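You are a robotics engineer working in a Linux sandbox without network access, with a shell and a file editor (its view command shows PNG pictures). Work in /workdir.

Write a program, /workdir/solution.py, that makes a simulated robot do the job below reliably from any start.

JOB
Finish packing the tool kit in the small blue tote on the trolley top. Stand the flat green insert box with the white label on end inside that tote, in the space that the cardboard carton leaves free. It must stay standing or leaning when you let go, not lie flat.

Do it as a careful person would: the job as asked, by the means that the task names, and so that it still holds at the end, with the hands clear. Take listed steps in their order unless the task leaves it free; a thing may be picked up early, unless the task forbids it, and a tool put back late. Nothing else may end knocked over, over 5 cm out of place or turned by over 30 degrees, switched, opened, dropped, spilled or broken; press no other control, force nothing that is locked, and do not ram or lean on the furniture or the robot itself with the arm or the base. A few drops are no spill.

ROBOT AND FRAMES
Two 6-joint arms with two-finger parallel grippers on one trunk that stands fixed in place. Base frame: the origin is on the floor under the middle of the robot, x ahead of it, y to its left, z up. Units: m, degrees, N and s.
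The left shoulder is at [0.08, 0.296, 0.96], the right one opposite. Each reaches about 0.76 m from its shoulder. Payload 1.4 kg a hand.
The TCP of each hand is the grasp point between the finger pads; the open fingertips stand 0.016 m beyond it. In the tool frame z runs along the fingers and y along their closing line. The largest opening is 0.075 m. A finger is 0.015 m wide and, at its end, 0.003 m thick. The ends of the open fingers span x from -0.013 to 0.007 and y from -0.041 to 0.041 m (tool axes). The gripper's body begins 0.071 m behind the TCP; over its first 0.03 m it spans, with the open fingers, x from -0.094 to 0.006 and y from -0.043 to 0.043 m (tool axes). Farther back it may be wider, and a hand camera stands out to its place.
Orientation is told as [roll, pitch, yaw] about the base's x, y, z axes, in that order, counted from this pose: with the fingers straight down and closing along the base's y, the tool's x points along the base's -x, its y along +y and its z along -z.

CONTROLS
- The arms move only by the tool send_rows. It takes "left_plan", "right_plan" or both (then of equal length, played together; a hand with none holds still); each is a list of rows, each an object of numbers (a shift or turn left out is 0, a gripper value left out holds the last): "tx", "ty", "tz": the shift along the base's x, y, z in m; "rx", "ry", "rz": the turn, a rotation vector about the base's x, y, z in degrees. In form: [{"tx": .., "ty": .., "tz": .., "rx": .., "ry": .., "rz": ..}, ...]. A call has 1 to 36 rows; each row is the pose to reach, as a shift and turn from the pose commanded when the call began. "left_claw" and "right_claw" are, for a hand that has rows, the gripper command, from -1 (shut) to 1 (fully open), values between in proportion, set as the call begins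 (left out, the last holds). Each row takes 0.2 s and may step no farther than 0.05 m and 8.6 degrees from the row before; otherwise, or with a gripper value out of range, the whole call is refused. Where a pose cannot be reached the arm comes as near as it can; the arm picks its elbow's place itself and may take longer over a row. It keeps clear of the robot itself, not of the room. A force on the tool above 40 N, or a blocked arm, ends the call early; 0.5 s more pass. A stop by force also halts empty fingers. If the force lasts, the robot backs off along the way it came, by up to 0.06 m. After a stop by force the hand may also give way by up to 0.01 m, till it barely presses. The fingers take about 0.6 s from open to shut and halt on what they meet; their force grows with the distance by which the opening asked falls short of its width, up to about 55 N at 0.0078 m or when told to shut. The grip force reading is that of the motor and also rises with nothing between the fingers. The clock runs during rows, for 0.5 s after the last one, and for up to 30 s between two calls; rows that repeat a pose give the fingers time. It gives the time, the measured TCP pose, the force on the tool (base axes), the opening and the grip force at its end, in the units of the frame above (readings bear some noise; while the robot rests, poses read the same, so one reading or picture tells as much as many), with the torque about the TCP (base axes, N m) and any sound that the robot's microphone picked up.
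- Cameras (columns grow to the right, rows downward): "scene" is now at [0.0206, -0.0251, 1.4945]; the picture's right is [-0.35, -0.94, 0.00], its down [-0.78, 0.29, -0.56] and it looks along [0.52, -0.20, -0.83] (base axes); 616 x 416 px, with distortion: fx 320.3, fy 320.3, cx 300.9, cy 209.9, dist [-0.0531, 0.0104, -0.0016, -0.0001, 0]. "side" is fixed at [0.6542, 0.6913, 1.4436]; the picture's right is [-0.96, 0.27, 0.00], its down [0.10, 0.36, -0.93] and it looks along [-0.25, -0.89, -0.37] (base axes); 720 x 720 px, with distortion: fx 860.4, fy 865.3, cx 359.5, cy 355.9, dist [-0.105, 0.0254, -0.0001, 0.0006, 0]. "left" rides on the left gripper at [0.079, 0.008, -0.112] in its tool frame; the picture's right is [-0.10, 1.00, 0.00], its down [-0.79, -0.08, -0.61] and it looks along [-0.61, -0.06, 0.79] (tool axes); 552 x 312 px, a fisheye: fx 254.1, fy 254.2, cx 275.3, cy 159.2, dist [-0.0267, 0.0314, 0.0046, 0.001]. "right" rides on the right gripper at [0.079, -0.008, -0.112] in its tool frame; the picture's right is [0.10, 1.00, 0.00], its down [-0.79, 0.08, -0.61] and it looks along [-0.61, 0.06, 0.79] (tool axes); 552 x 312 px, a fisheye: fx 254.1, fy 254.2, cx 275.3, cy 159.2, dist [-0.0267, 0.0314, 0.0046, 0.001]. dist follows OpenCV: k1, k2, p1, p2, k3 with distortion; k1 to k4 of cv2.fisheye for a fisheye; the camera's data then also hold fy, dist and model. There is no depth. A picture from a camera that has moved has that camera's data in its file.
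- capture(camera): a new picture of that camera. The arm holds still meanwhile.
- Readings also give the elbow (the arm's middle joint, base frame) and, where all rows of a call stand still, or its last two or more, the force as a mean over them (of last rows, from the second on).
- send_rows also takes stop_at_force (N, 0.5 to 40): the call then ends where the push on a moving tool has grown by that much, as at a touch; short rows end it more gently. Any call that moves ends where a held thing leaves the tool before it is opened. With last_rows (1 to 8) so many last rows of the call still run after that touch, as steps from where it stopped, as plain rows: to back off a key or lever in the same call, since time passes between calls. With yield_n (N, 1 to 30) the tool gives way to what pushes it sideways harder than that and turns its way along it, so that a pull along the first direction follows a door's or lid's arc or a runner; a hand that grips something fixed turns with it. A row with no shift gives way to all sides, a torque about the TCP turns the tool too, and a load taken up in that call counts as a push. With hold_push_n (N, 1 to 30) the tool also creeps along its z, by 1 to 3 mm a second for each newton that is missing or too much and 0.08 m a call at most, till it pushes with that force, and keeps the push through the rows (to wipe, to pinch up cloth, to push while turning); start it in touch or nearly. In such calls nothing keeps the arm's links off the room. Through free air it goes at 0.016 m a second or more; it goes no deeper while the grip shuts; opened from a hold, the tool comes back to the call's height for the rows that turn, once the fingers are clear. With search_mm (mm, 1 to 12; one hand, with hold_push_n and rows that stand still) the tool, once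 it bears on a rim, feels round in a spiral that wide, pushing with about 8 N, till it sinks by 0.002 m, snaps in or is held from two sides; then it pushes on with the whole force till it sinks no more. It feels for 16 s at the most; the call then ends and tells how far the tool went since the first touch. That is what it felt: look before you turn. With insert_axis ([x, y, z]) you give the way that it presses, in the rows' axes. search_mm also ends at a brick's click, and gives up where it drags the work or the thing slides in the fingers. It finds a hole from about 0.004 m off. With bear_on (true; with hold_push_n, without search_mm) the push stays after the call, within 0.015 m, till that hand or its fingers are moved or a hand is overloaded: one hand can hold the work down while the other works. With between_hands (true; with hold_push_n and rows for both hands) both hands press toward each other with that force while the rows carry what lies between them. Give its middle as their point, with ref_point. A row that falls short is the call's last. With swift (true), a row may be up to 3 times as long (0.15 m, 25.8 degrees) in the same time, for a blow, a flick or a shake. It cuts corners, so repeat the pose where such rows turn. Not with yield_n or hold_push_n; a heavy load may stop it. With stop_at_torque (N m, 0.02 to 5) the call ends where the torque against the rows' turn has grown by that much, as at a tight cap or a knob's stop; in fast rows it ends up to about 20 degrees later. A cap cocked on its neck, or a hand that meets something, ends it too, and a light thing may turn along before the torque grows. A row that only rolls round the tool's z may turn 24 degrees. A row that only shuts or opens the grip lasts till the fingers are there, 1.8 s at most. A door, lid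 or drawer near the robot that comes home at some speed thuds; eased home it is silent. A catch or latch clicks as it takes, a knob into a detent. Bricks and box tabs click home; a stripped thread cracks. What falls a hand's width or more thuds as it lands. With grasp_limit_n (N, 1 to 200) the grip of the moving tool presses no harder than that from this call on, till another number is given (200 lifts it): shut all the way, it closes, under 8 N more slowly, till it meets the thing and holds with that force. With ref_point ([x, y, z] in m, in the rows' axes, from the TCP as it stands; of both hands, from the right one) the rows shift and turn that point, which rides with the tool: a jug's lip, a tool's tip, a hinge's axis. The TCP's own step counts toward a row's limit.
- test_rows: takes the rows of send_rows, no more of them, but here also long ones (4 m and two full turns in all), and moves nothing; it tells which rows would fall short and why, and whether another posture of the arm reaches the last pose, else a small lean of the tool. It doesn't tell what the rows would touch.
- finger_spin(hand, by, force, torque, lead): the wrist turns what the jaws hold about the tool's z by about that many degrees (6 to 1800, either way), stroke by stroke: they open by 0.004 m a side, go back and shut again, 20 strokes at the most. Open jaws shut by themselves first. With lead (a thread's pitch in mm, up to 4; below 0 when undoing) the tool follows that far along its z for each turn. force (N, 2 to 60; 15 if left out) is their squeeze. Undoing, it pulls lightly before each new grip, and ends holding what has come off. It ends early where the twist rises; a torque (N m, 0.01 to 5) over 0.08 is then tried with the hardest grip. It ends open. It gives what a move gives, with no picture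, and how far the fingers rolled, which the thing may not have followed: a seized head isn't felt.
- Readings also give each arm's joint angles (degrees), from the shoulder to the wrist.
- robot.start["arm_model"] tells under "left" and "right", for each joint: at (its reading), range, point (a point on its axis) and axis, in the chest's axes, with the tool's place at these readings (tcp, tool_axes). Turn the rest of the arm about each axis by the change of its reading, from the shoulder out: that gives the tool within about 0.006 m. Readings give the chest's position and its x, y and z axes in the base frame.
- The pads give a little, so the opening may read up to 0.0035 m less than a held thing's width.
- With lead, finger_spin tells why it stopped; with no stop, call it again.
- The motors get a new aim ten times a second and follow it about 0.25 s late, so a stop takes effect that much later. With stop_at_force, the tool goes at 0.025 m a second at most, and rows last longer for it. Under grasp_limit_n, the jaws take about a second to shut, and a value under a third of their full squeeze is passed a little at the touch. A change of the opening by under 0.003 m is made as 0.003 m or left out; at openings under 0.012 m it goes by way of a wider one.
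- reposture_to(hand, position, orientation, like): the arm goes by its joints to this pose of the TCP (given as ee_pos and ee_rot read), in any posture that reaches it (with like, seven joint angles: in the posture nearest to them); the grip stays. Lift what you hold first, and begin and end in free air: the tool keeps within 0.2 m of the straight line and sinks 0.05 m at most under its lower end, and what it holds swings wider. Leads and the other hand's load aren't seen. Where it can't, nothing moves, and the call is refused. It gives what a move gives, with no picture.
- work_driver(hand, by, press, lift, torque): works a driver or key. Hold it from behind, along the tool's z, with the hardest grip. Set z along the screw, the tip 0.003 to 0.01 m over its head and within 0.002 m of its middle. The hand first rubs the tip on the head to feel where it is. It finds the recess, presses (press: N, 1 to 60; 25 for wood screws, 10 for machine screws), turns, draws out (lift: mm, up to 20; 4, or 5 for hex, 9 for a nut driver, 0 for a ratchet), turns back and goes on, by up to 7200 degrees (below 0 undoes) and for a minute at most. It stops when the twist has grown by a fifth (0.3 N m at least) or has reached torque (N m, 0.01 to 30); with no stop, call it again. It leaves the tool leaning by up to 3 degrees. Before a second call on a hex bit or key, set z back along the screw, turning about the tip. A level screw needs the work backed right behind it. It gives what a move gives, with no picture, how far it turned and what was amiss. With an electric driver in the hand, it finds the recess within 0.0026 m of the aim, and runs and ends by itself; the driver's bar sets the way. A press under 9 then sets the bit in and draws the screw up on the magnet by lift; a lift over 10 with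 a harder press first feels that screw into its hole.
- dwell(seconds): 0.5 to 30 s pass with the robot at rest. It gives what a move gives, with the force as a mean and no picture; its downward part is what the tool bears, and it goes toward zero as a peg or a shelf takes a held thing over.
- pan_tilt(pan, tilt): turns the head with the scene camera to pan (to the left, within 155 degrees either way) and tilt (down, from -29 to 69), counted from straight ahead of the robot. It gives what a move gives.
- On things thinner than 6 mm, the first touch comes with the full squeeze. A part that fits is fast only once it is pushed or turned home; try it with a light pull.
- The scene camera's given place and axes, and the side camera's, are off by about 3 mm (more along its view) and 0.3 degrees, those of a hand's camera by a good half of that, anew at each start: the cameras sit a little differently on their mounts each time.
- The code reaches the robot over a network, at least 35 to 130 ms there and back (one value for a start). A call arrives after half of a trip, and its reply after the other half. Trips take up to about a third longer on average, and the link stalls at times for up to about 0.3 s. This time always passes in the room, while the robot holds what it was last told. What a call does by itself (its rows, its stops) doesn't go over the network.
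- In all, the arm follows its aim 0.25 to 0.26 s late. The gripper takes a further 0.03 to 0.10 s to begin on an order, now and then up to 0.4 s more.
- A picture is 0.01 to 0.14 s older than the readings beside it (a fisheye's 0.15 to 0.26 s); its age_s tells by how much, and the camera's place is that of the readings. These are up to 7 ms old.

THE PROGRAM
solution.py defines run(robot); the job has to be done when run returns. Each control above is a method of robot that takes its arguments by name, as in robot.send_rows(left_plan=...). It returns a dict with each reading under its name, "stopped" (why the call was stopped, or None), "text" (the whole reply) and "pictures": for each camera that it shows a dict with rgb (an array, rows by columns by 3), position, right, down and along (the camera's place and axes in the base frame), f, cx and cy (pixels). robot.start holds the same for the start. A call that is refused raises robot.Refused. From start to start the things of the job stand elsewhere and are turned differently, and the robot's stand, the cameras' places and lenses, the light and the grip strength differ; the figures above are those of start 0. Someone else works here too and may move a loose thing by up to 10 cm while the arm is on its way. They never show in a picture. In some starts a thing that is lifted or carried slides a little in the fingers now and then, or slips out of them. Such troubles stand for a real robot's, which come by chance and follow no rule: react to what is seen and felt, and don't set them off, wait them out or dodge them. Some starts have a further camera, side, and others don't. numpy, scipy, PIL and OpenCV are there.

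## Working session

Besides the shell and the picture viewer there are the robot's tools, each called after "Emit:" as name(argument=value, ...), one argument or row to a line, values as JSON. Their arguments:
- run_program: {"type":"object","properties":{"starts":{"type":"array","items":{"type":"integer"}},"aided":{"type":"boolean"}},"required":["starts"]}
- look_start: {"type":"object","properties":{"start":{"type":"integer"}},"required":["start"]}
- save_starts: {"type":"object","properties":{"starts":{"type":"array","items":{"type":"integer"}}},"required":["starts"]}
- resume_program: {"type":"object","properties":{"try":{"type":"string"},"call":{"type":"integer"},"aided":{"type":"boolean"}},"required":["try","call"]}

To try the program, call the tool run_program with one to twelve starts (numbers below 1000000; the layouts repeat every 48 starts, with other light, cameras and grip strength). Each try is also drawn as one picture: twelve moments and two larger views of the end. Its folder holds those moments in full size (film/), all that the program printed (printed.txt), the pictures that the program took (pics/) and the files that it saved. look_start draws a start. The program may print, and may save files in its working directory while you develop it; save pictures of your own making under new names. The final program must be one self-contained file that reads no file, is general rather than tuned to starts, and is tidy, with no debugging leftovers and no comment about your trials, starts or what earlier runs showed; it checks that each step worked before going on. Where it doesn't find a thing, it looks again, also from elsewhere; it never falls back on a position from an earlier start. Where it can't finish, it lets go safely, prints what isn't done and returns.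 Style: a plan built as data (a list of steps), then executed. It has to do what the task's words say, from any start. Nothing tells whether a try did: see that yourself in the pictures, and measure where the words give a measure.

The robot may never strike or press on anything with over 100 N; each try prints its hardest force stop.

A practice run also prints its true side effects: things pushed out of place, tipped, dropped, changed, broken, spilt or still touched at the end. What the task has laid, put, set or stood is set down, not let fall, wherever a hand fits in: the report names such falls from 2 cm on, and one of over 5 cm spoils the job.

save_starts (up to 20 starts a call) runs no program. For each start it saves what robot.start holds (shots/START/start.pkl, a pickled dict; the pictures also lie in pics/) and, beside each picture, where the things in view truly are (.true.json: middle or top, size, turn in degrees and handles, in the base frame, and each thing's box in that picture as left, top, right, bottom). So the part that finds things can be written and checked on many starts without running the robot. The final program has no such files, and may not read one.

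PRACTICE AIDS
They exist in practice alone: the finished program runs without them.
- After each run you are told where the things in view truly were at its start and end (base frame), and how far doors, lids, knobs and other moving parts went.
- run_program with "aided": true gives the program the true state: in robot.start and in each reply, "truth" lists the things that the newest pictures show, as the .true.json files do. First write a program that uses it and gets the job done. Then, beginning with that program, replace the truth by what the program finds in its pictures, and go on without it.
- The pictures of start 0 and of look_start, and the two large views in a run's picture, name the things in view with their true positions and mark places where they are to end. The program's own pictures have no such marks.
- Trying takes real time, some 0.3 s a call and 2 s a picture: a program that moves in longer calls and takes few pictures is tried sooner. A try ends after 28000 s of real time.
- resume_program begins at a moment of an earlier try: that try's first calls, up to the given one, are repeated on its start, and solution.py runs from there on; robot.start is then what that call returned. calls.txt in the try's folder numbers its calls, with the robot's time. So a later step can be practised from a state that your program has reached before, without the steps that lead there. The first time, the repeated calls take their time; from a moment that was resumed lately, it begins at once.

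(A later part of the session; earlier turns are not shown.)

```bash
cd /workdir && cat src/a_head.py src/c_arm.py
```

```text
"""Stand the insert box on end in the tote, leaning on a wall beside the carton.

The right hand takes the lying box across its width near one end, tips it
upright, sets its foot on the tote's floor and lets it lean on the wall. A box
that lies where this grip is out of reach is first dragged nearer or set down
again at a better place. Each round looks, chooses a move and runs its plan, a
list of steps (see the end of the file), until the box is seen to stand.

Poses are 4 x 4 matrices in the base frame. Units are metres and degrees.
"""
from collections import namedtuple
from itertools import product

import cv2
import numpy as np
from numpy.linalg import inv, norm
from scipy.spatial.transform import Rotation

# The work place. The box's frame has x along it and z out of its label.
TOP = 0.900
BOX = np.array([0.096, 0.040, 0.013])
LID = np.array([0.094, 0.038, 0.0055])
TOTE = np.array([0.200, 0.140, 0.100])
RIM = np.array([0.208, 0.148, 0.008])
TOTE_INSIDE = np.array([0.194, 0.134])
TOTE_FLOOR = TOP + 0.005
CARTON_HEIGHT = 0.040


# ---------------------------------------------------------------- geometry

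def turn(axis, angle):
    """Poses that turn about one axis; angle may be an array."""
    a = np.radians(angle)
    i, j = {"x": (1, 2), "y": (2, 0), "z": (0, 1)}[axis]
    pose = np.tile(np.eye(4), np.shape(a) + (1, 1))
    pose[..., i, i] = pose[..., j, j] = np.cos(a)
    pose[..., j, i] = np.sin(a)
    pose[..., i, j] = -np.sin(a)
    return pose


def shift(x=0.0, y=0.0, z=0.0):
    """Poses that only shift; the arguments may be arrays."""
    offset = np.stack(np.broadcast_arrays(x, y, z), axis=-1)
    pose = np.tile(np.eye(4), offset.shape[:-1] + (1, 1))
    pose[..., :3, 3] = offset
    return pose


def place(pose, points):
    """Points given in a frame (or in many), told in its parent frame."""
    return points @ np.swapaxes(pose[..., :3, :3], -1, -2) + pose[..., None, :3, 3]


def nudged(pose, change):
    """The pose shifted by change[:3] and turned on the spot by change[3:]."""
    new = pose.copy()
    new[:3, :3] = Rotation.from_rotvec(change[3:], degrees=True).as_matrix() @ pose[:3, :3]
    new[:3, 3] += change[:3]
    return new


def difference(pose, origin):
    """The change that nudges origin onto pose."""
    spin = Rotation.from_matrix(pose[:3, :3] @ origin[:3, :3].T).as_rotvec(degrees=True)
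    return np.r_[pose[:3, 3] - origin[:3, 3], spin]


def small(change, distance, angle):
    return norm(change[:3]) < distance and norm(change[3:]) < angle


def between(start, goal, count):
    """Poses on the straight way from start to goal, both included."""
    change = difference(goal, start)
    return np.array([nudged(start, change * share) for share in np.linspace(0, 1, count)])


def grid(*ranges):
    """All combinations of the ranges, as one array for each of them."""
    return np.array(list(product(*ranges)), float).T


def cuboid(size, centre=(0, 0, 0)):
    """The four lower and the four upper corners."""
    ring = [(-1, -1), (1, -1), (1, 1), (-1, 1)]
    return np.array([(x, y, z) for z in (-1, 1) for x, y in ring]) * np.divide(size, 2) + centre


def lowest_corner(box):
    return place(box, cuboid(BOX))[:, 2].min()


# ------------------------------------------------------ the arm and its room

# The right arm: its shoulder, its links, the wrist and the camera in the tool's frame, the joints' ranges.
BASE = np.array([0.06, -0.30, 0.96])
SHOULDER_OUT = 0.02
LINKS = np.array([0.264, 0.2523, 0.074])
ELBOW_BEND = 13.76
LEAST_ELBOW = 30
WRIST = np.array([-0.044, 0.0, -0.1663])
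CAMERA = np.array([0.079, -0.008, -0.112])
JOINT_RANGE = np.array([[-148, -88, 2, -88, 2, -118], [173, 118, 175, 88, 178, 118]])
TIP = 0.016
FULL_OPENING = 0.075

# The joints are soft: a tool bears on something if its command lies well below it and it feels a push.
FREE_PUSH, LIGHT_PUSH = 0.012, 0.005
BEARING_FORCE = 4.5

BOX_POINTS = grid(np.linspace(-0.5, 0.5, 9), (-0.5, 0.5), (-0.5, 0.5)).T * BOX


def arm_chain(joints):
    """Tool poses, places of the elbow and the two wrist joints, and the wrist's frames."""
    swing, shoulder, elbow, pitch, side, roll = np.moveaxis(joints, -1, 0)
    slopes = np.radians(np.stack([shoulder, shoulder + elbow - ELBOW_BEND, shoulder + elbow + pitch], -1))
    out, up = np.cumsum(LINKS * np.sin(slopes), -1), np.cumsum(LINKS * np.cos(slopes), -1)
    knots = BASE + place(turn("z", swing), np.stack([SHOULDER_OUT + out, 0 * out, up], -1))
    wrist = turn("z", swing) @ turn("y", shoulder + elbow + pitch)
    wrist[..., :3, 3] = knots[..., 2, :]
    return wrist @ turn("x", side - 90) @ turn("z", roll) @ shift(*-WRIST), knots, wrist


def solve_arm(poses):
    """Joint angles for tool poses, and the ease of each: below 0 it is out of reach."""
    x, y, z = np.moveaxis(place(poses, WRIST[None])[..., 0, :] - BASE, -1, 0)
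    swing = np.degrees(np.arctan2(y, x))
    m = turn("z", -swing) @ poses
    pitch = np.arctan2(m[..., 0, 2], m[..., 2, 2]) % (2 * np.pi)
    side = np.arcsin(np.clip(-m[..., 1, 2], -1, 1))
    roll = np.arctan2(m[..., 1, 0], m[..., 1, 1])
    upper, fore, stub = LINKS
    out, up = np.hypot(x, y) - SHOULDER_OUT - stub * np.sin(pitch), z - stub * np.cos(pitch)
    span = np.hypot(out, up)
    bend = np.arccos(np.clip((span ** 2 - upper ** 2 - fore ** 2) / (2 * upper * fore), -1, 1))
    shoulder = np.degrees(np.arctan2(out, up) - np.arctan2(fore * np.sin(bend), upper + fore * np.cos(bend)))
    elbow = np.degrees(bend) + ELBOW_BEND
    joints = np.stack([swing, shoulder, elbow, np.degrees(pitch) - shoulder - elbow,
                       np.degrees(side) + 90, np.degrees(roll)], -1)
    to_stops = np.minimum(joints - JOINT_RANGE[0], JOINT_RANGE[1] - joints).min(-1)
    return joints, np.minimum(upper + fore - span, 0.002 * to_stops)


def unstretched(joints):
    """The joint angles with the arm drawn in from its full stretch, where it does not follow well."""
    return joints + max(0, LEAST_ELBOW - joints[2]) * np.array([0, -0.5, 1, -0.5, 0, 0])


def drawn_in(pose):
    """The tool pose, moved toward the shoulder if it would stretch the arm."""
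    return arm_chain(unstretched(solve_arm(pose)[0]))[0]


def hand_balls(opening):
    """Balls (x, y, z, radius; tool frame) that cover the hand, the four at its tips first."""
    half = opening / 2
    wide = max(0.045, half + 0.026)
    tip = [(-0.009, 0.002, TIP), (0.007, 0.002, TIP),
           (0.007, 0.005, 0.006), (-0.016, 0.004, 0.007), (-0.022, 0.005, 0)]
    balls = [[(x, s * (half + y), z, 0) for x, y, z in tip for s in (-1, 1)]]
    for s in (-1, 1):
        balls += [np.linspace((0.007, s * (half + 0.009), -0.008, 0), (0.007, s * wide, -0.06, 0), 5),
                  np.linspace((-0.031, s * (half + 0.007), -0.011, 0),
                              (-0.05, s * (half + 0.012), -0.033, 0), 3),
                  np.linspace((-0.07, s * (half + 0.015), -0.044, 0), (-0.095, s * wide, -0.055, 0), 3)]
        balls += [np.linspace((0.008, s * wide, z, 0), (-0.097, s * wide, z, 0), 8) for z in (-0.058, -0.08)]
    balls += [np.linspace((x, -0.03, -0.072, 0.01), (x, 0.03, -0.072, 0.01), 4) for x in (-0.002, -0.088)]
    balls += [np.linspace((-0.044, 0, -0.1, 0.033), (-0.044, 0, -0.17, 0.033), 4),
              np.linspace((-0.01, -0.004, -0.112, 0.008), (0.07, -0.008, -0.122, 0.008), 8),
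              [(0.084, -0.008, -0.122, 0.021), (-0.088, 0, -0.105, 0.02)]]
    return np.concatenate(balls)


def outside(points, half):
    """Signed distance of points from a rectangle or cuboid round the origin."""
    beyond = np.abs(points) - half
    return norm(np.maximum(beyond, 0), axis=-1) + np.minimum(beyond.max(-1), 0)


class Room(namedtuple("Room", "top tote carton clutter tried", defaults=[()])):
    """The top's outline, the tote's pose, the carton's stretch in it and the other things on the top.

    tried lists the tool poses that were reached for since the last grasp.
    """

    def on_top(self, point):
        """How far inside the edge of the top a point lies."""
        return cv2.pointPolygonTest(self.top, (float(point[0]), float(point[1])), True)

    def in_tote(self, point):
        return outside(place(inv(self.tote), point[None])[0, :2], TOTE[:2] / 2) < 0

    def distance(self, points):
        """Distance of points from the tote, the carton, the top's right side and the other things."""
        local = place(inv(self.tote), points)
        wall = np.maximum(outside(local[..., :2], RIM[:2] / 2), -outside(local[..., :2], TOTE_INSIDE / 2))
        above = local[..., 2] - TOTE[2]
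        gaps = [np.where((wall > 0) & (above > 0), np.hypot(wall, above), np.maximum(wall, above)),
                outside(local - (np.mean(self.carton), 0, 0),
                        (np.ptp(self.carton) / 2, 0.035, TOTE_FLOOR - TOP + CARTON_HEIGHT)),
                points[..., 1] - self.top[:, 1].min() + 0.025]
        gaps += [outside(place(inv(pose), points), half) for pose, half in self.clutter]
        return np.min(gaps, axis=0)

    def box_gap(self, poses):
        """For poses of the box, its distance from the other things."""
        return self.distance(place(poses, BOX_POINTS)).min(-1)

    def clearance(self, joints, opening, grip=None):
        """The least gap round the arm and the box in its grip; fingertips may touch the top."""
        tool, knots, wrist = arm_chain(joints)
        balls = hand_balls(opening)
        if grip is not None:
            balls = np.r_[balls, np.c_[place(inv(grip), BOX_POINTS), np.zeros(len(BOX_POINTS))]]
        share = np.linspace(0, 1, 5)[:, None]
        forearm = knots[..., 1:2, :] * (1 - share) + knots[..., :1, :] * share
        motor = place(wrist, np.array([(-0.045, 0, 0), (-0.07, 0, 0)]))
        points = np.concatenate([place(tool, balls[:, :3]), forearm, motor], -2)
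        radii = np.r_[balls[:, 3], 0.05, 0.035, 0.035, 0.04, 0.06, 0.04, 0.04]
        height = points[..., 2] - TOP
        height[..., np.flatnonzero(norm(balls[:, :3], axis=1) < 0.075)] += 0.03
        return (np.minimum(self.distance(points), height) - radii).min(-1)

    def leeway(self, poses, opening):
        """For tool poses, the lesser of the clearance and the (scaled) ease of reach."""
        joints, ease = solve_arm(poses)
        ease, within = np.array(0.7 * ease), ease > 0
        ease[within] = np.minimum(ease[within], self.clearance(joints[within], opening))
        return ease


def claw(opening):
    return 2 * opening / FULL_OPENING - 1


class Trouble(Exception):
    """A step did not work."""


class Hand:
    """The right arm, moved by rows, with its newest reading and how far its command lies below the tool."""

    def __init__(self, robot):
        self.robot = robot
        self.reading = robot.start
        self.push = 0.0

    @property
    def pose(self):
        roll, pitch, yaw = self.reading["right_ee_rot"]
        attitude = turn("z", yaw) @ turn("y", pitch) @ turn("x", roll) @ turn("y", 180)
        return shift(*self.reading["right_ee_pos"]) @ attitude

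    @property
    def joints(self):
        return np.delete(self.reading["right_joint angles"], 2)

    @property
    def opening(self):
        return self.reading["right_gripper_width"]

    @property
    def upward_force(self):
        return self.reading["right_ft_force"][2]

    def follow(self, poses, **options):
        """Run through the poses; tells whether that went without a stop."""
        origin = self.pose
        for first in range(0, len(poses), 36):
            part = poses[first:first + 36]
            rows = [dict(zip(("tx", "ty", "tz", "rx", "ry", "rz"), difference(pose, origin).tolist()))
                    for pose in part]
            self.reading = self.robot.send_rows(right_plan=rows, **options)
            if self.reading["stopped"]:
                self.push = 0.0
                return False
            origin = part[-1]
        self.push += (self.pose - origin)[2, 3]
        return True

    def glide(self, goal, stride=0.015, **options):
        """Go to a pose along a straight line."""
        goal = drawn_in(goal)
        change = difference(goal, self.pose)
        count = int(max(norm(change[:3]) / stride, norm(change[3:]) / 5)) + 1
        return self.follow(between(self.pose, goal, count + 1)[1:], **options)

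    def ease_off(self):
        """Lighten the push on whatever the tool has come down on; tells whether it bears on something."""
        bears = self.push > FREE_PUSH and self.upward_force > BEARING_FORCE
        if bears:
            self.glide(shift(z=self.push - LIGHT_PUSH) @ self.pose)
        return bears

    def settle(self, goal, tolerance=0.0015, stride=0.015):
        """Go to a pose and make up for the joints' sag and friction, but go no lower than a touch."""
        aim = drawn_in(goal)
        for _ in range(5):
            if not self.glide(aim, stride):
                raise Trouble(self.reading["stopped"])
            if self.ease_off():
                aim = shift(z=(self.pose - aim)[2, 3]) @ aim
            if small(difference(aim, self.pose), tolerance, 1.5):
                break
        if norm((goal - self.pose)[:3, 3]) > tolerance + 0.006:
            raise Trouble("the hand does not get to its place")

    def travel(self, room, joints, grip=None, **options):
        """Go to a set of joint angles, clear of what stands in the room."""
        poses = route(room, unstretched(self.joints), unstretched(joints), self.opening, grip)
        if not self.follow(poses, **options):
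            raise Trouble(self.reading["stopped"])
        self.push = 0.0
        if norm((poses[-1] - self.pose)[:3, 3]) > 0.04:
            raise Trouble("the arm does not get to its place")

    def reposture(self, joints):
        """Go by the joints, which alone brings back an elbow that has bent the wrong way."""
        pose = arm_chain(joints)[0] @ turn("y", 180)
        self.reading = self.robot.reposture_to(
            hand="right", position=pose[:3, 3].tolist(), like=np.insert(joints, 2, 0).tolist(),
            orientation=Rotation.from_matrix(pose[:3, :3]).as_euler("xyz", degrees=True).tolist())

    def jaws(self, opening, **options):
        self.follow([self.pose] * 4, right_claw=claw(opening), **options)

    def look(self, camera):
        return self.robot.capture(camera=camera)["pictures"][camera]


def route(room, start, goal, opening, grip=None):
    """Tool poses from one set of joint angles to another, arching over or round what is in the way."""
    t = np.linspace(0, 1, 121)[:, None]
    blend, arch = t * t * (3 - 2 * t), np.sin(np.pi * t)
    best = -np.inf, None
    for swing, lift in sorted(product((0, -8, -16), (0, 8, 16, 24, 34)), key=lambda way: way[1] - 2 * way[0]):
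        joints = start + (goal - start) * blend + arch * (swing, -lift, 0, 0, 0, 0)
        gaps = room.clearance(joints, opening, grip) if room else np.ones(len(t))
        wanted = np.minimum(0.035, np.minimum(gaps[0] + 0.1 * t[:, 0], gaps[-1] + 0.1 * (1 - t[:, 0])))
        if (gaps - wanted).min() > best[0]:
            best = (gaps - wanted).min(), joints, gaps.min() - min(0.003, gaps[0], gaps[-1])
        if best[0] > -0.004:
            break
    if best[2] < -0.003:
        raise Trouble("no free way for the arm")
    poses = arm_chain(best[1])[0]
    moves = np.array([difference(b, a) for a, b in zip(poses, poses[1:])])
    stride = 0.032 if grip is None else 0.02
    effort = np.maximum(norm(moves[:, :3], axis=1) / stride, norm(moves[:, 3:], axis=1) / 6.5)
    effort = np.r_[0, np.cumsum(effort + 0.03)]
    marks = np.linspace(0, effort[-1], int(effort[-1]) + 2)[1:]
    return arm_chain(np.stack([np.interp(marks, effort, angles) for angles in best[1].T], -1))[0]
```

```bash
cd /workdir && cat src/d_plan.py src/e_steps.py
```

```text
# ------------------------------------------------------- choosing the moves

GRIP_OPENING = 0.062
RELEASE_OPENING = 0.054
DRAG_OPENING = 0.014
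END_GRIP = 0.031
LOOK_FROM = 0.05
FINGERTIPS = shift(z=TIP)
FOOT = shift(-BOX[0] / 2, 0, -BOX[2] / 2)
WALLS = (0, 90, 180, 270)

# A move takes the box at a pose with a grip (the tool's pose in the box's frame) to a goal on the top.
Move = namedtuple("Move", "kind box grip opening goal")
# A stand leans the box on one wall of the tote, coming from a pose above it.
Stand = namedtuple("Stand", "wall above final leeway")


def grip_on_box(end=0.0, along=0.0, tilt=0.0, twist=0.0, roll=0.0, opening=GRIP_OPENING, height=0.001):
    """Tool poses in the box's frame, with the lowest fingertip at height over the top.

    end turns the whole about the box's upright, along moves the fingers away
    from the middle and tilt points them toward the hand's camera.
    """
    attitude = turn("z", twist) @ turn("x", roll) @ turn("y", 180 + np.asarray(tilt)) @ shift(z=-TIP)
    lowest = place(attitude, hand_balls(opening)[:4, :3])[..., 2].min(-1)
    return turn("z", end) @ shift(along, 0, height - BOX[2] / 2 - lowest) @ attitude


def backed_off(pose, distance):
    """The tool drawn up from the top and a little toward its camera, which then sees the whole box."""
    way = pose[..., :3, 0] * (0.4, 0.4, 0) + (0, 0, 1)
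    way *= distance / norm(way, axis=-1, keepdims=True)
    return shift(*np.moveaxis(way, -1, 0)) @ pose


def squared(grip):
    """The grip once the fingers have shut and turned the box into line with them."""
    x, y = grip[:2, 1] * np.sign(grip[1, 1])
    return shift(grip[0, 3]) @ turn("z", np.degrees(np.arctan2(x, y))) @ shift(*-grip[:2, 3]) @ grip


def approach_leeway(room, poses, opening):
    """The leeway at tool poses and on the way to them; none where the like has been tried twice in vain."""
    leeway = np.minimum(room.leeway(poses, opening), room.leeway(backed_off(poses, LOOK_FROM), opening))
    tries = sum(norm((poses - pose) * (1, 1, 1, 12), axis=(-2, -1)) < 0.5 for pose in room.tried)
    return np.where(tries < 2, leeway, 0)


def within_reach(goal, planned, pivot):
    """The goal, turned about a frame on the tool toward the planned attitude as far as the reach asks."""
    spin = difference(planned, goal) * (0, 0, 0, 1, 1, 1)
    poses = np.array([nudged(goal @ pivot, spin * share) for share in (0, 0.4, 0.7, 1)]) @ inv(pivot)
    return poses[np.argmax(np.minimum(solve_arm(poses)[1], 0.006))]


def low_way(room, start, goal, grip):
    """The stops of a way that keeps the held box near the top, or None."""
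    shifted = nudged(start, difference(goal, start) * (1, 1, 1, 0, 0, 0))
    for stops in ([goal], [shifted, goal]):
        poses = np.concatenate([between(a, b, 20) for a, b in zip([start] + stops, stops)])
        joints, ease = solve_arm(poses)
        gaps = room.clearance(joints, BOX[1], grip)
        if (ease[1:].min() > 0 and np.abs(np.diff(joints, axis=0)).max() < 25
                and gaps.min() > min(0.008, gaps[0] - 0.002)):
            return stops
    return None


def leaning_box(tote, wall, along, lean, foot_to_wall):
    """Poses of the box with its back to a wall of the tote and its top leaning that way."""
    depth = np.where(wall % 180 == 0, *TOTE_INSIDE) / 2
    foot = tote @ turn("z", wall) @ shift(depth - foot_to_wall, along, TOTE_FLOOR - TOP)
    return foot @ turn("y", lean - 90) @ inv(FOOT)


def resting_boxes(room, wall):
    """The poses in which the box stands on end beside the carton, leaning on this wall."""
    along, lean = grid(np.arange(-0.08, 0.081, 0.004), (8, 14, 20, 26))
    boxes = leaning_box(room.tote, wall, along, lean, BOX[0] * np.sin(np.radians(lean)))
    return boxes[room.box_gap(boxes) > -0.004]


def choose_stand(room, grip, walls=WALLS, least=0.005):
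    """Where a box in this grip is best stood, with the pose above it to start from, or None.

    It is let go past its tipping point, so that it sinks against the wall, and
    with its foot near enough to the wall not to slide away.
    """
    wall, along, lean, foot_to_wall = grid(walls, np.arange(-0.05, 0.051, 0.005),
                                           (15.5, 17, 18.5), (0.031, 0.034))
    boxes = leaning_box(room.tote, wall, along, lean, foot_to_wall)
    length = place(inv(room.tote), boxes[:, :3, 3])[:, 0]
    beside = np.maximum(room.carton[0] - length, length - room.carton[1]) - BOX[1] / 2
    leeway = np.minimum(room.leeway(boxes @ grip, RELEASE_OPENING), beside / 2)
    merit = np.minimum(leeway, 0.009) + 0.05 * beside - 0.001 * np.abs(lean - 17) - 0.8 * foot_to_wall
    for k in [k for k in np.argsort(-merit) if leeway[k] > least][:4]:
        facing = room.tote @ turn("z", wall[k])
        facing[:3, 3] = (boxes[k] @ grip)[:3, 3]
        back, raised, swung = grid((0.015, 0.03, 0.045), (0, 7, 14), (0, -10, 10))
        starts = (facing @ shift(-back, 0, TOTE[2] + 0.02) @ turn("z", swung) @ turn("y", -raised)
                  @ inv(facing) @ boxes[k])
        ways = np.array([between(start, boxes[k], 12) for start in starts])
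        gaps = np.minimum(room.leeway(ways @ grip, BOX[1]), room.box_gap(ways) + 0.012)
        ease = np.minimum(gaps, np.linspace(0.02, 0.01, 12)) - np.linspace(0.02, 0.01, 12)
        best = np.argmax(ease.min(1) - 0.02 * back - 1e-4 * (raised + np.abs(swung)))
        if gaps[best].min() > least:
            return Stand(wall[k], starts[best], boxes[k], min(gaps[best].min(), leeway[k]))
    return None


def upright_grips(room):
    """Grips near either end from which the box can be stood in the tote with reach to spare."""
    tilts, leeway = np.arange(10, 26, 3), 0
    for farther, weight in ((0, 2), (0.018, 1)):
        there = room._replace(tote=shift(farther) @ room.tote)
        stands = [choose_stand(there, grip_on_box(0, END_GRIP, tilt), least=0.002) for tilt in tilts]
        leeway += weight * np.array([min(stand.leeway, 0.008) if stand else 0 for stand in stands])
    if leeway.max() <= 0:
        raise Trouble("no wall of the tote can be reached")
    end, tilt = grid((0, 180), tilts[leeway >= 0.9 * leeway.max()])
    return grip_on_box(end, END_GRIP, tilt)[np.argsort(np.abs(tilt - 19))]


def carrying_grips():
    """Grips for setting the box down elsewhere, the surest first."""
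    end, along, tilt, twist, roll = grid((0, 180), (0, -0.018, -0.033, 0.018, 0.033), np.arange(-40, 21, 10),
                                         (0, -10, 10, -20, 20), (0, -6, 6))
    cost = 150 * np.abs(along) + 0.1 * np.abs(tilt + 10) + 0.4 * np.abs(twist) + 1.2 * np.abs(roll)
    return grip_on_box(end, along, tilt, twist, roll)[np.argsort(cost)]


def lies_free(room, poses, gap):
    """Whether boxes at these poses lie well on the top and by a gap away from all else."""
    on_top = np.array([min(map(room.on_top, corners)) for corners in place(poses, cuboid(BOX)[:4])])
    return (on_top > 0.025) & (room.box_gap(poses) > gap)


def resting_places(room, box, grips):
    """Free places on the top where one of the grips is easy, the best and nearest first."""
    x, y, yaw = grid(np.arange(0.32, 0.58, 0.025), np.arange(-0.42, 0.0, 0.025), np.arange(0, 360, 15))
    places = shift(x, y, TOP + BOX[2] / 2) @ turn("z", yaw)
    places = places[lies_free(room, places, 0.035)]
    leeway = np.max([approach_leeway(room, places @ grip, GRIP_OPENING) for grip in grips], axis=0)
    cost = (-np.minimum(leeway, 0.032) + 0.03 * norm(places[:, :3, 3] - box[:3, 3], axis=1)
            - 0.003 * places[:, :3, 0] @ box[:3, 0])
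    return places[[k for k in np.argsort(cost) if leeway[k] > 0.02]]


def choose_carry(room, box, final_grips):
    """A grip and a place to set the box down where a final grip is easy, or None."""
    places, grips = resting_places(room, box, final_grips), carrying_grips()
    here = approach_leeway(room, box @ grips, GRIP_OPENING)
    for wanted in (0.018, 0.009):
        for grip in grips[here > wanted][:40]:
            fits = approach_leeway(room, places @ squared(grip), GRIP_OPENING) > 0.015
            if fits.any():
                return Move("carry", box, grip, GRIP_OPENING, places[fits][0])
    return None


def dragging_grips(way, hooked):
    """Fingertip poses, with their costs, that move the box along a way told in its own frame.

    Hooked fingers reach down behind the box. The others bear on its lid, which
    asks for less reach but counts on friction.
    """
    spots = (0.012, 0.018, 0.024) if hooked else (0, -0.018, 0.018, -0.034, 0.034)
    end, spot, tilt, roll = grid(np.arange(0, 360, 15), spots, np.arange(-45, 1, 9),
                                 (0, -12, 12, -24, 24, -40, 40, -55, 55))
    cost = 0.2 * np.abs(spot) + 2e-4 * np.abs(roll) + 1e-4 * np.abs(tilt + 16)
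    if not hooked:
        return shift(spot) @ grip_on_box(end, 0, tilt, 0, roll, DRAG_OPENING, BOX[2] + 0.004), cost
    side = np.argmax(np.abs(way) / BOX[:2])
    behind = np.outer(-way, BOX[side] / 2 / abs(way[side]) + spot)
    grips = shift(*behind) @ grip_on_box(end, 0, tilt, 0, roll, DRAG_OPENING, 0.003)
    clear = outside(place(grips, hand_balls(DRAG_OPENING)[:, :3]), BOX / 2).min(-1) > 0.003
    clear &= abs(way[side]) > 0.8
    return grips[clear], (cost + 0.006 * np.abs(grips[:, side, 1]))[clear]


def hidden_share(room, poses, box):
    """For tool poses, the share of the lid's corners that the hand's camera cannot see."""
    corners = place(box, LID_CORNERS[4:])
    rays = np.linspace(place(poses, CAMERA[None]), corners, 30)
    off_picture = place(inv(poses), corners)[..., 0] > CAMERA[0] - 0.015
    return np.mean(off_picture | (room.distance(rays).min(0) < 0.001), axis=-1)


def choose_drag(room, box):
    """Fingertips on the box and a place to drag it to where it is easier to take, or None.

    Bearing on the lid and hooking behind the box take turns.
    """
    way, stroke = grid(np.radians(np.arange(0, 360, 22.5)), (0.04, 0.07, 0.10))
    goals = shift(stroke * np.cos(way), stroke * np.sin(way)) @ box
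    gaps = room.box_gap(np.array([between(box, goal, 5) for goal in goals])).min(1)
    gap = room.box_gap(box) - 0.002
    free = (gaps > min(gap, 0.013)) & lies_free(room, goals, np.clip(gap, 0.015, 0.04))
    later = carrying_grips()[:250]
    now, *merit = (min(approach_leeway(room, pose @ later, GRIP_OPENING).max(), 0.028)
                   for pose in [box, *goals[free]])
    ranked = [goals[free][k] for k in np.argsort(0.05 * stroke[free] - merit) if merit[k] > now + 0.004]
    hook_first = len(room.tried) % 2 == 1
    for hooked, goal in product((hook_first, not hook_first), ranked):
        way = (goal - box)[:3, 3] @ box[:3, :2]
        grips, cost = dragging_grips(way / norm(way), hooked)
        leeway = approach_leeway(room, box @ grips, DRAG_OPENING)
        grips, cost, leeway = (part[leeway > 0.004] for part in (grips, cost, leeway))
        cost = cost + 0.03 * hidden_share(room, backed_off(box @ grips, LOOK_FROM), box)
        leeway = np.minimum(leeway, room.leeway(between(box, goal, 5)[1:, None] @ grips, DRAG_OPENING).min(0))
        if np.any(leeway > 0.004):
            best = np.argmax(np.where(leeway > 0.004, np.minimum(leeway, 0.02) - cost, -np.inf))
            return Move("hook" if hooked else "drag", box, grips[best], DRAG_OPENING, goal)
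    return None


def choose_move(room, box):
    """Stand the box in the tote if it lies right for that, else bring it to lie better."""
    grips = upright_grips(room)
    leeway = approach_leeway(room, box @ grips, GRIP_OPENING)
    if leeway.max() > 0.012:
        grip = grips[np.argmax(np.minimum(leeway, 0.018))]
        end_for_end = turn("z", 0 if grip[0, 3] > 0 else 180)
        return Move("stand", box @ end_for_end, end_for_end @ grip, GRIP_OPENING, None)
    move = choose_carry(room, box, grips) or choose_drag(room, box)
    if move is None:
        raise Trouble("the box lies out of reach")
    return move


# --------------------------------------------------------------- the steps

PARK = np.array([-6.0, -28, 85, 75, 90, 0])
HEAD_VIEWS = [(-15, 48), (-32, 44), (5, 52)]
LOOKOUTS = np.array([(-22, 18, 85, 10, 62, -105), (0, 20, 65, 40, 90, -95)])
GRIP_FORCE, DRAG_FORCE = 20, 7
DRAG_PUSH = 0.035
GOOD_FIT, CLOSE_FIT = 0.6, 0.82

# How far a pose may be from where it is expected (three shifts, three turns).
IN_SIGHT = (0.02, 0.02, 0.008, 4, 4, 10)
SEEN_AGAIN = (0.006, 0.006, 0.006, 1.5, 1.5, 3)
IN_THE_FINGERS = (0.012, 0.002, 0.008, 2, 15, 4)
HALF_HIDDEN = (0.012, 0.002, 0.004, 0.05, 0.05, 0.05)
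FOUND_BEFORE = (0.003, 0.003, 0.003, 1, 1, 1)
READING_ERROR = (0.012, 0.012, 0.012, 5, 5, 5)
STRAY_COST = (4, 4, 4, 0.01, 0.01, 0.01)


class Job:
    """What is known of the work place, and the steps that act on it.

    seen is the box's pose as the hand's camera finds it, grip the tool's pose
    in the box's frame and way_out the pose from which the hand entered the tote.
    """

    def __init__(self, robot):
        self.robot, self.hand = robot, Hand(robot)
        self.room = self.label_up = self.move = None
        self.seen = self.face = self.grip = self.stand = self.way_out = None
        self.holding = self.done = False
        self.tried = []

    # Looking round

    def park(self):
        hand = self.hand
        if hand.joints[2] < ELBOW_BEND:
            hand.reposture(PARK)
        if self.room is None and hand.pose[2, 3] < TOP + 0.1:
            hand.glide(shift(-0.02, 0, TOP + 0.1 - hand.pose[2, 3]) @ hand.pose, 0.03)
        hand.travel(self.room, PARK)

    def head_views(self):
        """Pictures of the top from the head, each of which renews the room."""
        for pan, tilt in HEAD_VIEWS:
            self.robot.pan_tilt(pan=pan, tilt=tilt)
            picture = self.hand.look("scene")
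            top, tote = find_top(picture), find_tote(picture)
            carton = tote is not None and find_carton(picture, tote)
            if top is not None and carton:
                self.room = Room(top, tote, carton, find_clutter(picture, top), self.tried)
                yield picture

    def hand_views(self):
        """Pictures from the hand of what the tote hides from the head."""
        x, y, _ = self.room.tote[:3, 3] - BASE
        for joints in LOOKOUTS + (np.degrees(np.arctan2(y, x)), 0, 0, 0, 0, 0):
            self.hand.travel(self.room, joints, right_claw=1)
            picture = self.hand.look("right")
            tote, share = fit_tote(picture, self.room.tote, READING_ERROR, 30)
            note('lookout', share, difference(tote, self.room.tote))
            yield seen_from(picture, tote @ inv(self.room.tote)) if share > 0.5 else picture

    def choose_from(self, picture, spread):
        """Choose the next move if the picture shows the box on the top; tells whether it does."""
        found = find_box(picture, self.room, spread)
        if found:
            box, self.label_up = found
            self.move = choose_move(self.room, box)
            note('MOVE', self.move.kind, self.label_up, self.move.box[:2, 3], heading(self.move.box), self.move.grip[:3, 3], self.move.grip[:3, 2], self.move.goal is not None and self.move.goal[:2, 3])
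< truncated line 302 >
    def survey(self):
        """See that the box stands in the tote, or else find it and choose the next move."""
        for picture in self.head_views():
            if self.stand is not None:
                self.done = shows_box(picture, resting_boxes(self.room, self.stand.wall))
            if self.done or self.choose_from(picture, ON_THE_TOP):
                return
        if self.room is None:
            raise Trouble("the tote with its carton is not to be seen")
        if not any(self.choose_from(picture, IN_SIGHT) for picture in self.hand_views()):
            raise Trouble("the box is not to be seen lying on the top")

    # Reaching for the box

    def go_over(self):
        pose = self.move.box @ self.move.grip
        self.tried.append(pose)
        joints, _ = solve_arm(backed_off(pose, LOOK_FROM))
        self.hand.travel(self.room, joints, right_claw=claw(self.move.opening))

    def sight(self):
        """Find the box with the hand's camera and remember the look of its face."""
        picture, box = self.hand.look("right"), self.move.box
        x, y, _ = box[:3, 3]
        guesses = list(shift(z=np.linspace(-0.018, 0.018, 7)) @ box)
        for height in (TOP, TOP - 0.01, TOP + 0.01):
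            for guess in match_box(picture, height, (x - 0.1, x + 0.1, y - 0.1, y + 0.1), self.label_up, 0.4):
                guesses.append(guess if guess[:3, 0] @ box[:3, 0] > 0 else guess @ turn("z", 180))
        fits = [fit_box(picture, guess, self.label_up, IN_SIGHT, 10) for guess in guesses]
        self.seen, share = max(fits, key=lambda fit: fit[1] - norm(difference(fit[0], box) * STRAY_COST))
        note('sight', share, difference(self.seen, box))
        if share < GOOD_FIT or not small(difference(self.seen, box), 0.03, 15):
            raise Trouble("the box is not where it was")
        self.face = Face(self.label_up, face_view(picture, self.seen, self.label_up))

    def approach(self, distance, tolerance):
        """Bring the fingers to a distance from their place on the box."""
        goal = backed_off(self.seen @ self.move.grip, distance)
        self.hand.settle(within_reach(goal, self.move.box @ self.move.grip, FINGERTIPS), tolerance)

    def close_in(self, distance, tolerance):
        """Approach the box and see it again from there."""
        self.approach(distance, tolerance)
        guesses = shift(z=(0, -0.004, 0.004, -0.008, 0.008)) @ self.seen
        seen, fit = track_face(self.hand.look("right"), self.face, guesses, SEEN_AGAIN)
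        note('miss', fit, (inv(seen) @ self.hand.pose @ FINGERTIPS - self.move.grip @ FINGERTIPS)[:3, 3], difference(seen, self.move.box))
        if fit < GOOD_FIT or norm((seen - self.seen)[:3, 3]) > 0.015:
            raise Trouble("the box is not where it was")
        self.seen, self.grip = seen, inv(seen) @ self.hand.pose

    def straddle(self):
        for _ in range(3):
            self.close_in(0, 0.0015)
            miss = np.abs(((self.grip - self.move.grip) @ FINGERTIPS)[:3, 3])
            if np.all(miss < (0.004, 0.004, 0.002)):
                return
        if np.any(miss > (0.008, 0.008, 0.005)):
            raise Trouble("the fingers do not get to the box")

    def press(self):
        """Bear down on the lid without creeping along it; an arm stretched far feels little, but stalls."""
        hand, spot = self.hand, self.hand.pose
        for _ in range(12):
            if hand.upward_force > DRAG_FORCE or hand.push > DRAG_PUSH:
                return
            hand.glide(shift(z=(hand.pose - spot)[2, 3] - 0.005) @ spot)
        raise Trouble("the fingers feel no box under them")

    def drag(self, share):
        """Draw the box this share of the way to its goal."""
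        way = share * (self.move.goal - self.move.box)[:2, 3]
        note('pressed', self.hand.pose[:3, 3], self.hand.reading['right_ft_force'])
        self.hand.glide(shift(*way, -0.003) @ self.hand.pose, 0.008)

    # Holding the box

    @property
    def held_box(self):
        return self.hand.pose @ inv(self.grip)

    def holds(self):
        return self.holding and abs(self.hand.opening - BOX[1]) < 0.005

    def check_hold(self):
        if not self.holds():
            raise Trouble("the box is not in the fingers")

    def grasp(self):
        self.hand.jaws(0, grasp_limit_n=GRIP_FORCE)
        self.holding, self.grip = True, squared(self.grip)
        self.check_hold()
        self.tried.clear()

    def lift(self):
        """Raise the box a little, and away from whatever it lies near."""
        ways = shift(*grid((0, -0.008, 0.008), (0, -0.008, 0.008)), 0.021)
        leeway = np.minimum(self.room.leeway(ways @ self.hand.pose, BOX[1]),
                            self.room.box_gap(ways @ self.held_box))
        self.hand.settle(ways[np.argmax(np.minimum(leeway, 0.015))] @ self.hand.pose, 0.008, 0.01)
        self.check_hold()

    def measure_grip(self):
        """See how the box sits in the fingers, where it may have slid; returns the picture."""
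        self.check_hold()
        picture = self.hand.look("right")
        near, before = seen_from(picture, self.hand.pose), inv(self.grip)
        if np.isfinite(face_view(near, before, self.label_up)).mean() > 0.7:
            held, fit = track_face(near, self.face, turn("y", (0, -15, 15, -30, 30)) @ before, IN_THE_FINGERS)
        else:
            held, fit = track_face(near, self.face, [before], HALF_HIDDEN)
        note('held', fit, difference(held, before), inv(held)[:3, 3], np.isfinite(face_view(near, held, self.label_up)).mean())
        if fit < GOOD_FIT:
            raise Trouble("the box has turned in the fingers")
        # The plain underside tells the pose too coarsely for small changes.
        if self.label_up or not small(difference(held, before), 0.006, 7):
            self.grip = inv(held)
        return picture

    def check_grip(self):
        """Make sure that the fingers still have a good hold, and remember how that looks."""
        near = seen_from(self.measure_grip(), self.hand.pose)
        self.face = Face(self.label_up, face_view(near, inv(self.grip), self.label_up))
        along, _, up = (self.grip @ FINGERTIPS)[:3, 3]
        if up > 0.002 or along > BOX[0] / 2 - 0.003:
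            raise Trouble("the box has slid to the fingertips")

    def let_go(self, opening):
        self.hand.jaws(opening)
        self.holding = False

    def back_off(self):
        self.hand.glide(backed_off(self.hand.pose, LOOK_FROM))

    # Laying the box on the top

    def choose_place(self):
        """Choose where to lay the held box for a new grip."""
        places = resting_places(self.room, self.move.box, upright_grips(self.room))
        fitting = places[approach_leeway(self.room, places @ squared(self.move.grip), GRIP_OPENING) > 0.012]
        self.move = self.move._replace(goal=fitting[0] if len(fitting) else self.move.box)

    def laid(self, height):
        """The tool's pose with the box as flat as may be and its lowest corner at height over its goal."""
        goal, held = self.move.goal, inv(self.grip)
        pose = within_reach(goal @ self.grip, goal @ squared(self.move.grip), held)
        top = TOP + (self.seen - self.move.box)[2, 3]
        return shift(z=top + height - lowest_corner(pose @ held)) @ pose

    def carry(self):
        """Bring the box just over its goal, keeping it low where the way is free."""
        over = self.laid(0.018)
        stops = low_way(self.room, self.hand.pose, over, self.grip)
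        note('low way', stops and len(stops))
        if stops is None:
            self.hand.travel(self.room, solve_arm(over)[0], self.grip)
        for pose in stops or []:
            self.hand.glide(pose)
            self.check_hold()

    def set_down(self):
        self.hand.settle(self.laid(0.012), 0.003)
        self.hand.glide(shift(z=-0.015) @ self.hand.pose, 0.005)
        self.hand.ease_off()

    def sink(self):
        """Lower the box where it is until it bears on something."""
        self.hand.glide(shift(z=TOP - lowest_corner(self.held_box)) @ self.hand.pose, 0.005, stop_at_force=20)
        self.hand.ease_off()

    # Standing the box in the tote

    def plan_stand(self, walls, least):
        stand = choose_stand(self.room, self.grip, walls, least)
        if stand is None:
            raise Trouble("the box cannot be stood from this grip")
        self.stand = stand
        note('stand', stand.wall, stand.leeway, (inv(self.room.tote) @ stand.final @ FOOT)[:2, 3], np.degrees(np.arccos((inv(self.room.tote) @ stand.final)[2, 2])))

    def tip_upright(self):
        self.plan_stand(WALLS, 0.003)
        self.hand.travel(self.room, solve_arm(self.stand.above @ self.grip)[0], self.grip)
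        self.way_out = self.hand.pose

    def check_tote(self):
        """Make sure that the tote has stayed, and keep clear of wherever the carton is now."""
        picture = self.hand.look("scene")
        tote, share = fit_tote(picture, self.room.tote, ON_THE_TOP, 5)
        note('check tote', share, difference(tote, self.room.tote))
        if share < 0.35:
            raise Trouble("the tote is not where it was")
        carton = self.room.carton + (find_carton(picture, tote) or ())
        self.room = self.room._replace(carton=(min(carton), max(carton)))

    def lower(self, share):
        """Lower the box part of the way, then see where the tote truly is from the hand."""
        self.plan_stand([self.stand.wall], 0)
        box = nudged(self.stand.above, share * difference(self.stand.final, self.stand.above))
        self.hand.settle(box @ self.grip, 0.006, 0.01)
        picture = self.measure_grip()
        tote, fit = fit_tote(picture, self.room.tote, FOUND_BEFORE, 45)
        if fit < CLOSE_FIT:
            tote, fit = fit_tote(picture, self.room.tote, READING_ERROR, 45)
        note('tote', fit, difference(tote, self.room.tote))
        if fit > GOOD_FIT:
            self.room = self.room._replace(tote=tote)

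    def touch_down(self):
        """Set the foot on the floor; where it strays on the way down, aim off and do it again."""
        self.plan_stand([self.stand.wall], 0)
        aim = foot = self.stand.final @ FOOT
        grip = inv(FOOT) @ self.grip
        for _ in range(3):
            self.hand.settle(shift(z=0.008) @ aim @ grip, 0.003, 0.01)
            self.hand.glide(shift(z=-0.001) @ aim @ grip, 0.005)
            self.hand.ease_off()
            self.check_hold()
            miss = difference(self.held_box @ FOOT, foot)
            note('foot miss', miss)
            stray = miss * (1, 1, 0, 1, 1, 1)
            if small(stray, 0.007, 3):
                break
            aim = nudged(aim, -0.7 * stray)
        if abs(miss[2]) > 0.012 or not small(stray, 0.012, 5):
            raise Trouble("the foot does not get to its place")
        note('down', (inv(self.room.tote) @ self.held_box @ FOOT)[:3, 3], np.degrees(np.arccos((inv(self.room.tote) @ self.held_box)[2, 2]))); self.hand.look("right")

    def draw_back(self):
        self.hand.glide(self.hand.pose @ shift(z=-0.035), 0.008)

    def rise(self):
        """Leave the tote the way the hand came in."""
        self.hand.glide(self.way_out, 0.01)
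        self.way_out = None


# --------------------------------------------------------------- the plans

MOST_MOVES = 30

Step = namedtuple("Step", "title action arguments", defaults=[()])

BACK_OFF = Step("back off", Job.back_off)
OPEN = Step("open the fingers", Job.let_go, [RELEASE_OPENING])
RISE = Step("rise out of the tote", Job.rise)

LOOKING = [Step("move the arm out of the view", Job.park),
           Step("find the box and a move for it", Job.survey)]

REACHING = [Step("go over the box", Job.go_over),
            Step("find it with the hand's camera", Job.sight),
            Step("close in on it", Job.close_in, [0.022, 0.004])]

HOOKING = [Step("reach down behind it", Job.approach, [0, 0.002]),
           Step("draw it nearer", Job.drag, [1]),
           BACK_OFF]

DRAGGING = [Step("bring the fingertips to its lid", Job.approach, [0, 0.002]),
            Step("bear on the lid", Job.press),
            Step("drag the box half of the way", Job.drag, [0.5]),
            Step("bear on the lid anew", Job.press),
            Step("drag it the rest of the way", Job.drag, [0.5]),
            BACK_OFF]

PICKING = [Step("bring the fingers round it", Job.straddle),
           Step("grasp the box", Job.grasp),
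           Step("lift it", Job.lift)]

LAYING = [Step("carry the box to a free place", Job.carry),
          Step("set it down", Job.set_down),
          Step("let go", Job.let_go, [GRIP_OPENING]),
          BACK_OFF]

STANDING = [Step("check the grip", Job.check_grip),
            Step("tip it upright over the tote", Job.tip_upright),
            Step("check the grip again", Job.check_grip),
            Step("check the tote", Job.check_tote),
            Step("dip its foot into the tote", Job.lower, [0.35]),
            Step("lower it further", Job.lower, [0.6]),
            Step("set its foot on the floor", Job.touch_down),
            Step("let it lean on the wall", Job.let_go, [RELEASE_OPENING]),
            Step("draw the fingers back", Job.draw_back),
            RISE]

LETTING_GO = [Step("lower the box where it is", Job.sink),
              OPEN,
              BACK_OFF]

PLANS = {"hook": REACHING + HOOKING,
         "drag": REACHING + DRAGGING,
         "carry": REACHING + PICKING + LAYING,
         "stand": REACHING + PICKING + STANDING}


def recovery_plan(job):
    """The steps that free the hand after a trouble, with the box set down first if it is held."""
    rise = [] if job.way_out is None else [RISE]
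    if job.holds():
        return rise + [Step("choose a free place", Job.choose_place)] + LAYING
    return ([OPEN] if job.holding else []) + (rise or [BACK_OFF])


def execute(job, plan):
    """Run the steps up to the first that fails; tells whether all worked."""
    for title, action, arguments in plan:
        try:
            action(job, *arguments)
            note('STEP', title, job)
        except (Trouble, job.robot.Refused) as trouble:
            print(f"Trouble: could not {title}: {trouble}")
            note('', job.hand.look("scene") is None, job.hand.look("right") is None)
            return False
    return True


def recover(job):
    if not any(execute(job, recovery_plan(job)) for _ in range(3)) and job.holding:
        execute(job, LETTING_GO)


def run(robot):
    job, moves = Job(robot), 0
    while any(execute(job, LOOKING) for _ in range(2)) and not job.done and moves < MOST_MOVES:
        moves += 1
        if not execute(job, PLANS[job.move.kind]):
            recover(job)
    if job.done:
        print("The job is done: the insert box stands on end in the tote.")
    else:
        print("Not done: the insert box is not seen standing in the tote.")
```

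```bash
cd /workdir && ls runs/037_start9630/pics | grep -v json | tr '\n' ' ' | head -c 3500; echo; cat src/z_dev.py; cat mk.sh mkfinal.sh; ls *.py | tr '\n' ' '
```

```text
000_left.png 000_right.png 000_scene.png 000_side.png 003_scene.png 006_right.png 008_right.png 019_scene.png 022_right.png 027_right.png 034_right.png 049_scene.png 052_right.png 054_right.png 061_right.png 065_right.png 073_right.png 078_scene.png 081_right.png 083_right.png 091_right.png 095_right.png 101_right.png 106_scene.png 109_right.png 111_right.png 120_scene.png 122_right.png 125_right.png 133_scene.png 135_right.png 137_right.png 145_right.png 153_right.png 159_right.png 173_scene.png 175_right.png 177_right.png 185_right.png 189_right.png 193_right.png 198_right.png 205_scene.png 207_right.png 209_right.png 218_scene.png 220_right.png 222_right.png 232_scene.png 234_right.png 236_right.png 243_right.png 257_scene.png 259_right.png 261_right.png 268_right.png 273_right.png 277_right.png 281_right.png 283_right.png 294_scene.png 296_right.png 298_right.png 305_right.png 309_right.png 314_right.png 318_right.png 324_scene.png 326_right.png 328_right.png 335_right.png 342_right.png 350_right.png 354_right.png 363_scene.png 365_right.png 367_right.png 373_right.png 380_right.png 384_right.png 389_right.png 391_right.png 401_scene.png 403_right.png 405_right.png 412_right.png 416_right.png 420_right.png 424_right.png 431_scene.png 433_right.png 435_right.png 442_right.png 447_right.png 451_right.png 455_right.png 458_right.png 465_scene.png 467_right.png 469_right.png 476_right.png 480_right.png 484_right.png 488_right.png 491_right.png 500_scene.png 502_right.png 504_right.png 511_right.png 515_right.png 519_right.png 523_right.png 525_right.png 533_scene.png 535_right.png 537_right.png 542_right.png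 547_right.png 552_right.png 563_scene.png 565_right.png 567_right.png 574_right.png 578_right.png 582_right.png 586_right.png 588_right.png 598_scene.png 600_right.png 602_right.png 608_right.png 612_right.png 618_right.png 622_right.png 624_right.png 634_scene.png 636_right.png 638_right.png 645_right.png 649_right.png 653_right.png 657_right.png 659_right.png 669_scene.png 671_right.png 673_right.png 679_right.png 683_right.png 687_right.png 691_right.png 699_scene.png 701_right.png 703_right.png 710_right.png 714_right.png 718_right.png 722_right.png 728_scene.png 730_right.png 732_right.png 738_right.png 742_right.png 746_right.png 750_right.png 756_scene.png 758_right.png 760_right.png 766_right.png 770_right.png 774_right.png 778_right.png 787_scene.png 789_right.png 791_right.png 798_right.png 802_right.png 806_right.png 810_right.png 812_right.png 813_scene.png 816_right.png 819_right.png 827_scene.png 


# ---- development wrapper
import pickle
def heading(pose): return np.degrees(np.arctan2(pose[1, 0], pose[0, 0]))
LOG=[]; SEEN=[0]; LINES=[]
real_print=print
def print(*a): LINES.append(' '.join(str(x) for x in a))
class Spy:
    def __init__(s,r): s.r=r; s.start=r.start; s.Refused=r.Refused
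    def __getattr__(s,n):
        f=getattr(s.r,n)
        def g(**kw):
            o=f(**kw); LOG.append((n,kw,o))
            if o.get('stopped'): print('   STOP',len(LOG),o['stopped'])
            if n=='capture':
                out=[]
                for t in o.get('truth',[]):
                    if t['name']=='carbide insert box': out.append(('box',t['centre'],t['yaw'],t['tilt'],t['foot_top_z']))
                    if t['name']=='small parts tote': out.append(('tote',t['centre'][:2],t['yaw']))
                if out and out!=SEEN[0]: print('      [%d %s]'%(len(LOG),kw['camera']),*out)
                SEEN[0]=out
            return o
        return g
def note(*a):
    if a[0]=='STEP':
        h=a[2].hand; l=h.reading
        print('%d %s: t'%(len(LOG),a[1]),l['t'],l['right_ee_pos'],l['right_ee_rot'],'F',l['right_ft_force'],'w',l['right_gripper_width'],l['right_grasp_force'],'q',h.joints)
    else: print('  ',len(LOG),*[round(float(x),3) if isinstance(x,(float,np.floating)) else x for x in a])
real_run=run
def run(robot):
    np.set_printoptions(precision=4,suppress=True,linewidth=200)
    robot=Spy(robot)
    try: real_run(robot)
    finally:
        pickle.dump((robot.start,LOG),open('log.pkl','wb')); open('notes.txt','w').write('\n'.join(LINES)+'\n')
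        real_print(' '.join(l.split()[2]+('' if l.split()[3]=='True' else '(down)') if 'MOVE' in l else '!'+l.split('could not ')[1][:16].replace(' ','_') if 'Trouble' in l else 'SLIP' if 'left the tool' in l else 'STOP' if 'STOP' in l else l[:15] for l in LINES if any(w in l for w in ('STOP','Trouble','MOVE','done')))[:400])
cd /workdir; cat src/a_head.py src/b_vision.py src/c_arm.py src/d_plan.py src/e_steps.py src/z_dev.py > solution.py; python -c "exec(open('solution.py').read())"
cd /workdir; python - <<'P'
parts=[open(f'src/{f}.py').read() for f in ('a_head','b_vision','c_arm','d_plan','e_steps')]
parts=[''.join(l for l in p.splitlines(True) if not l.strip().startswith('note(')).strip('\n') for p in parts]
open('solution.py','w').write('\n\n\n'.join(parts)+'\n')
exec(open('solution.py').read())
P
dev.py exp.py final_v1.py final_v2.py final_v3.py lg.py lib0.py lst.py mkexp.py mont.py rel.py solution.py t1.py t10.py t11.py t12.py t13.py t14.py t15.py t16.py t17.py t18.py t19.py t2.py t20.py t21.py t22.py t23.py t24.py t25.py t26.py t3.py t30.py t31.py t32.py t33.py t34.py t35.py t36.py t37.py t38.py t39.py t4.py t40.py t41.py t42.py t42v.py t43.py t44.py t45.py t46.py t47.py t48.py t49.py t5.py t50.py t6.py t7.py t8.py t9.py 
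```

```bash
cd /workdir && python - <<'P'
import cv2, numpy as np
d='runs/037_start9630/pics/'
ids=[277,281,283, 314,318,350, 384,389,391, 420,424,451, 455,458,484, 488,491,519]
ims=[]
for i in ids:
    im=cv2.imread(d+'%03d_right.png'%i); im=cv2.resize(im,(460,260)); cv2.putText(im,str(i),(5,20),0,0.7,(0,255,255),2); ims.append(im)
m=np.vstack([np.hstack(ims[k:k+3]) for k in range(0,len(ims),3)])
cv2.imwrite('m9630.png',m)
P
```

```text
(no output)
```

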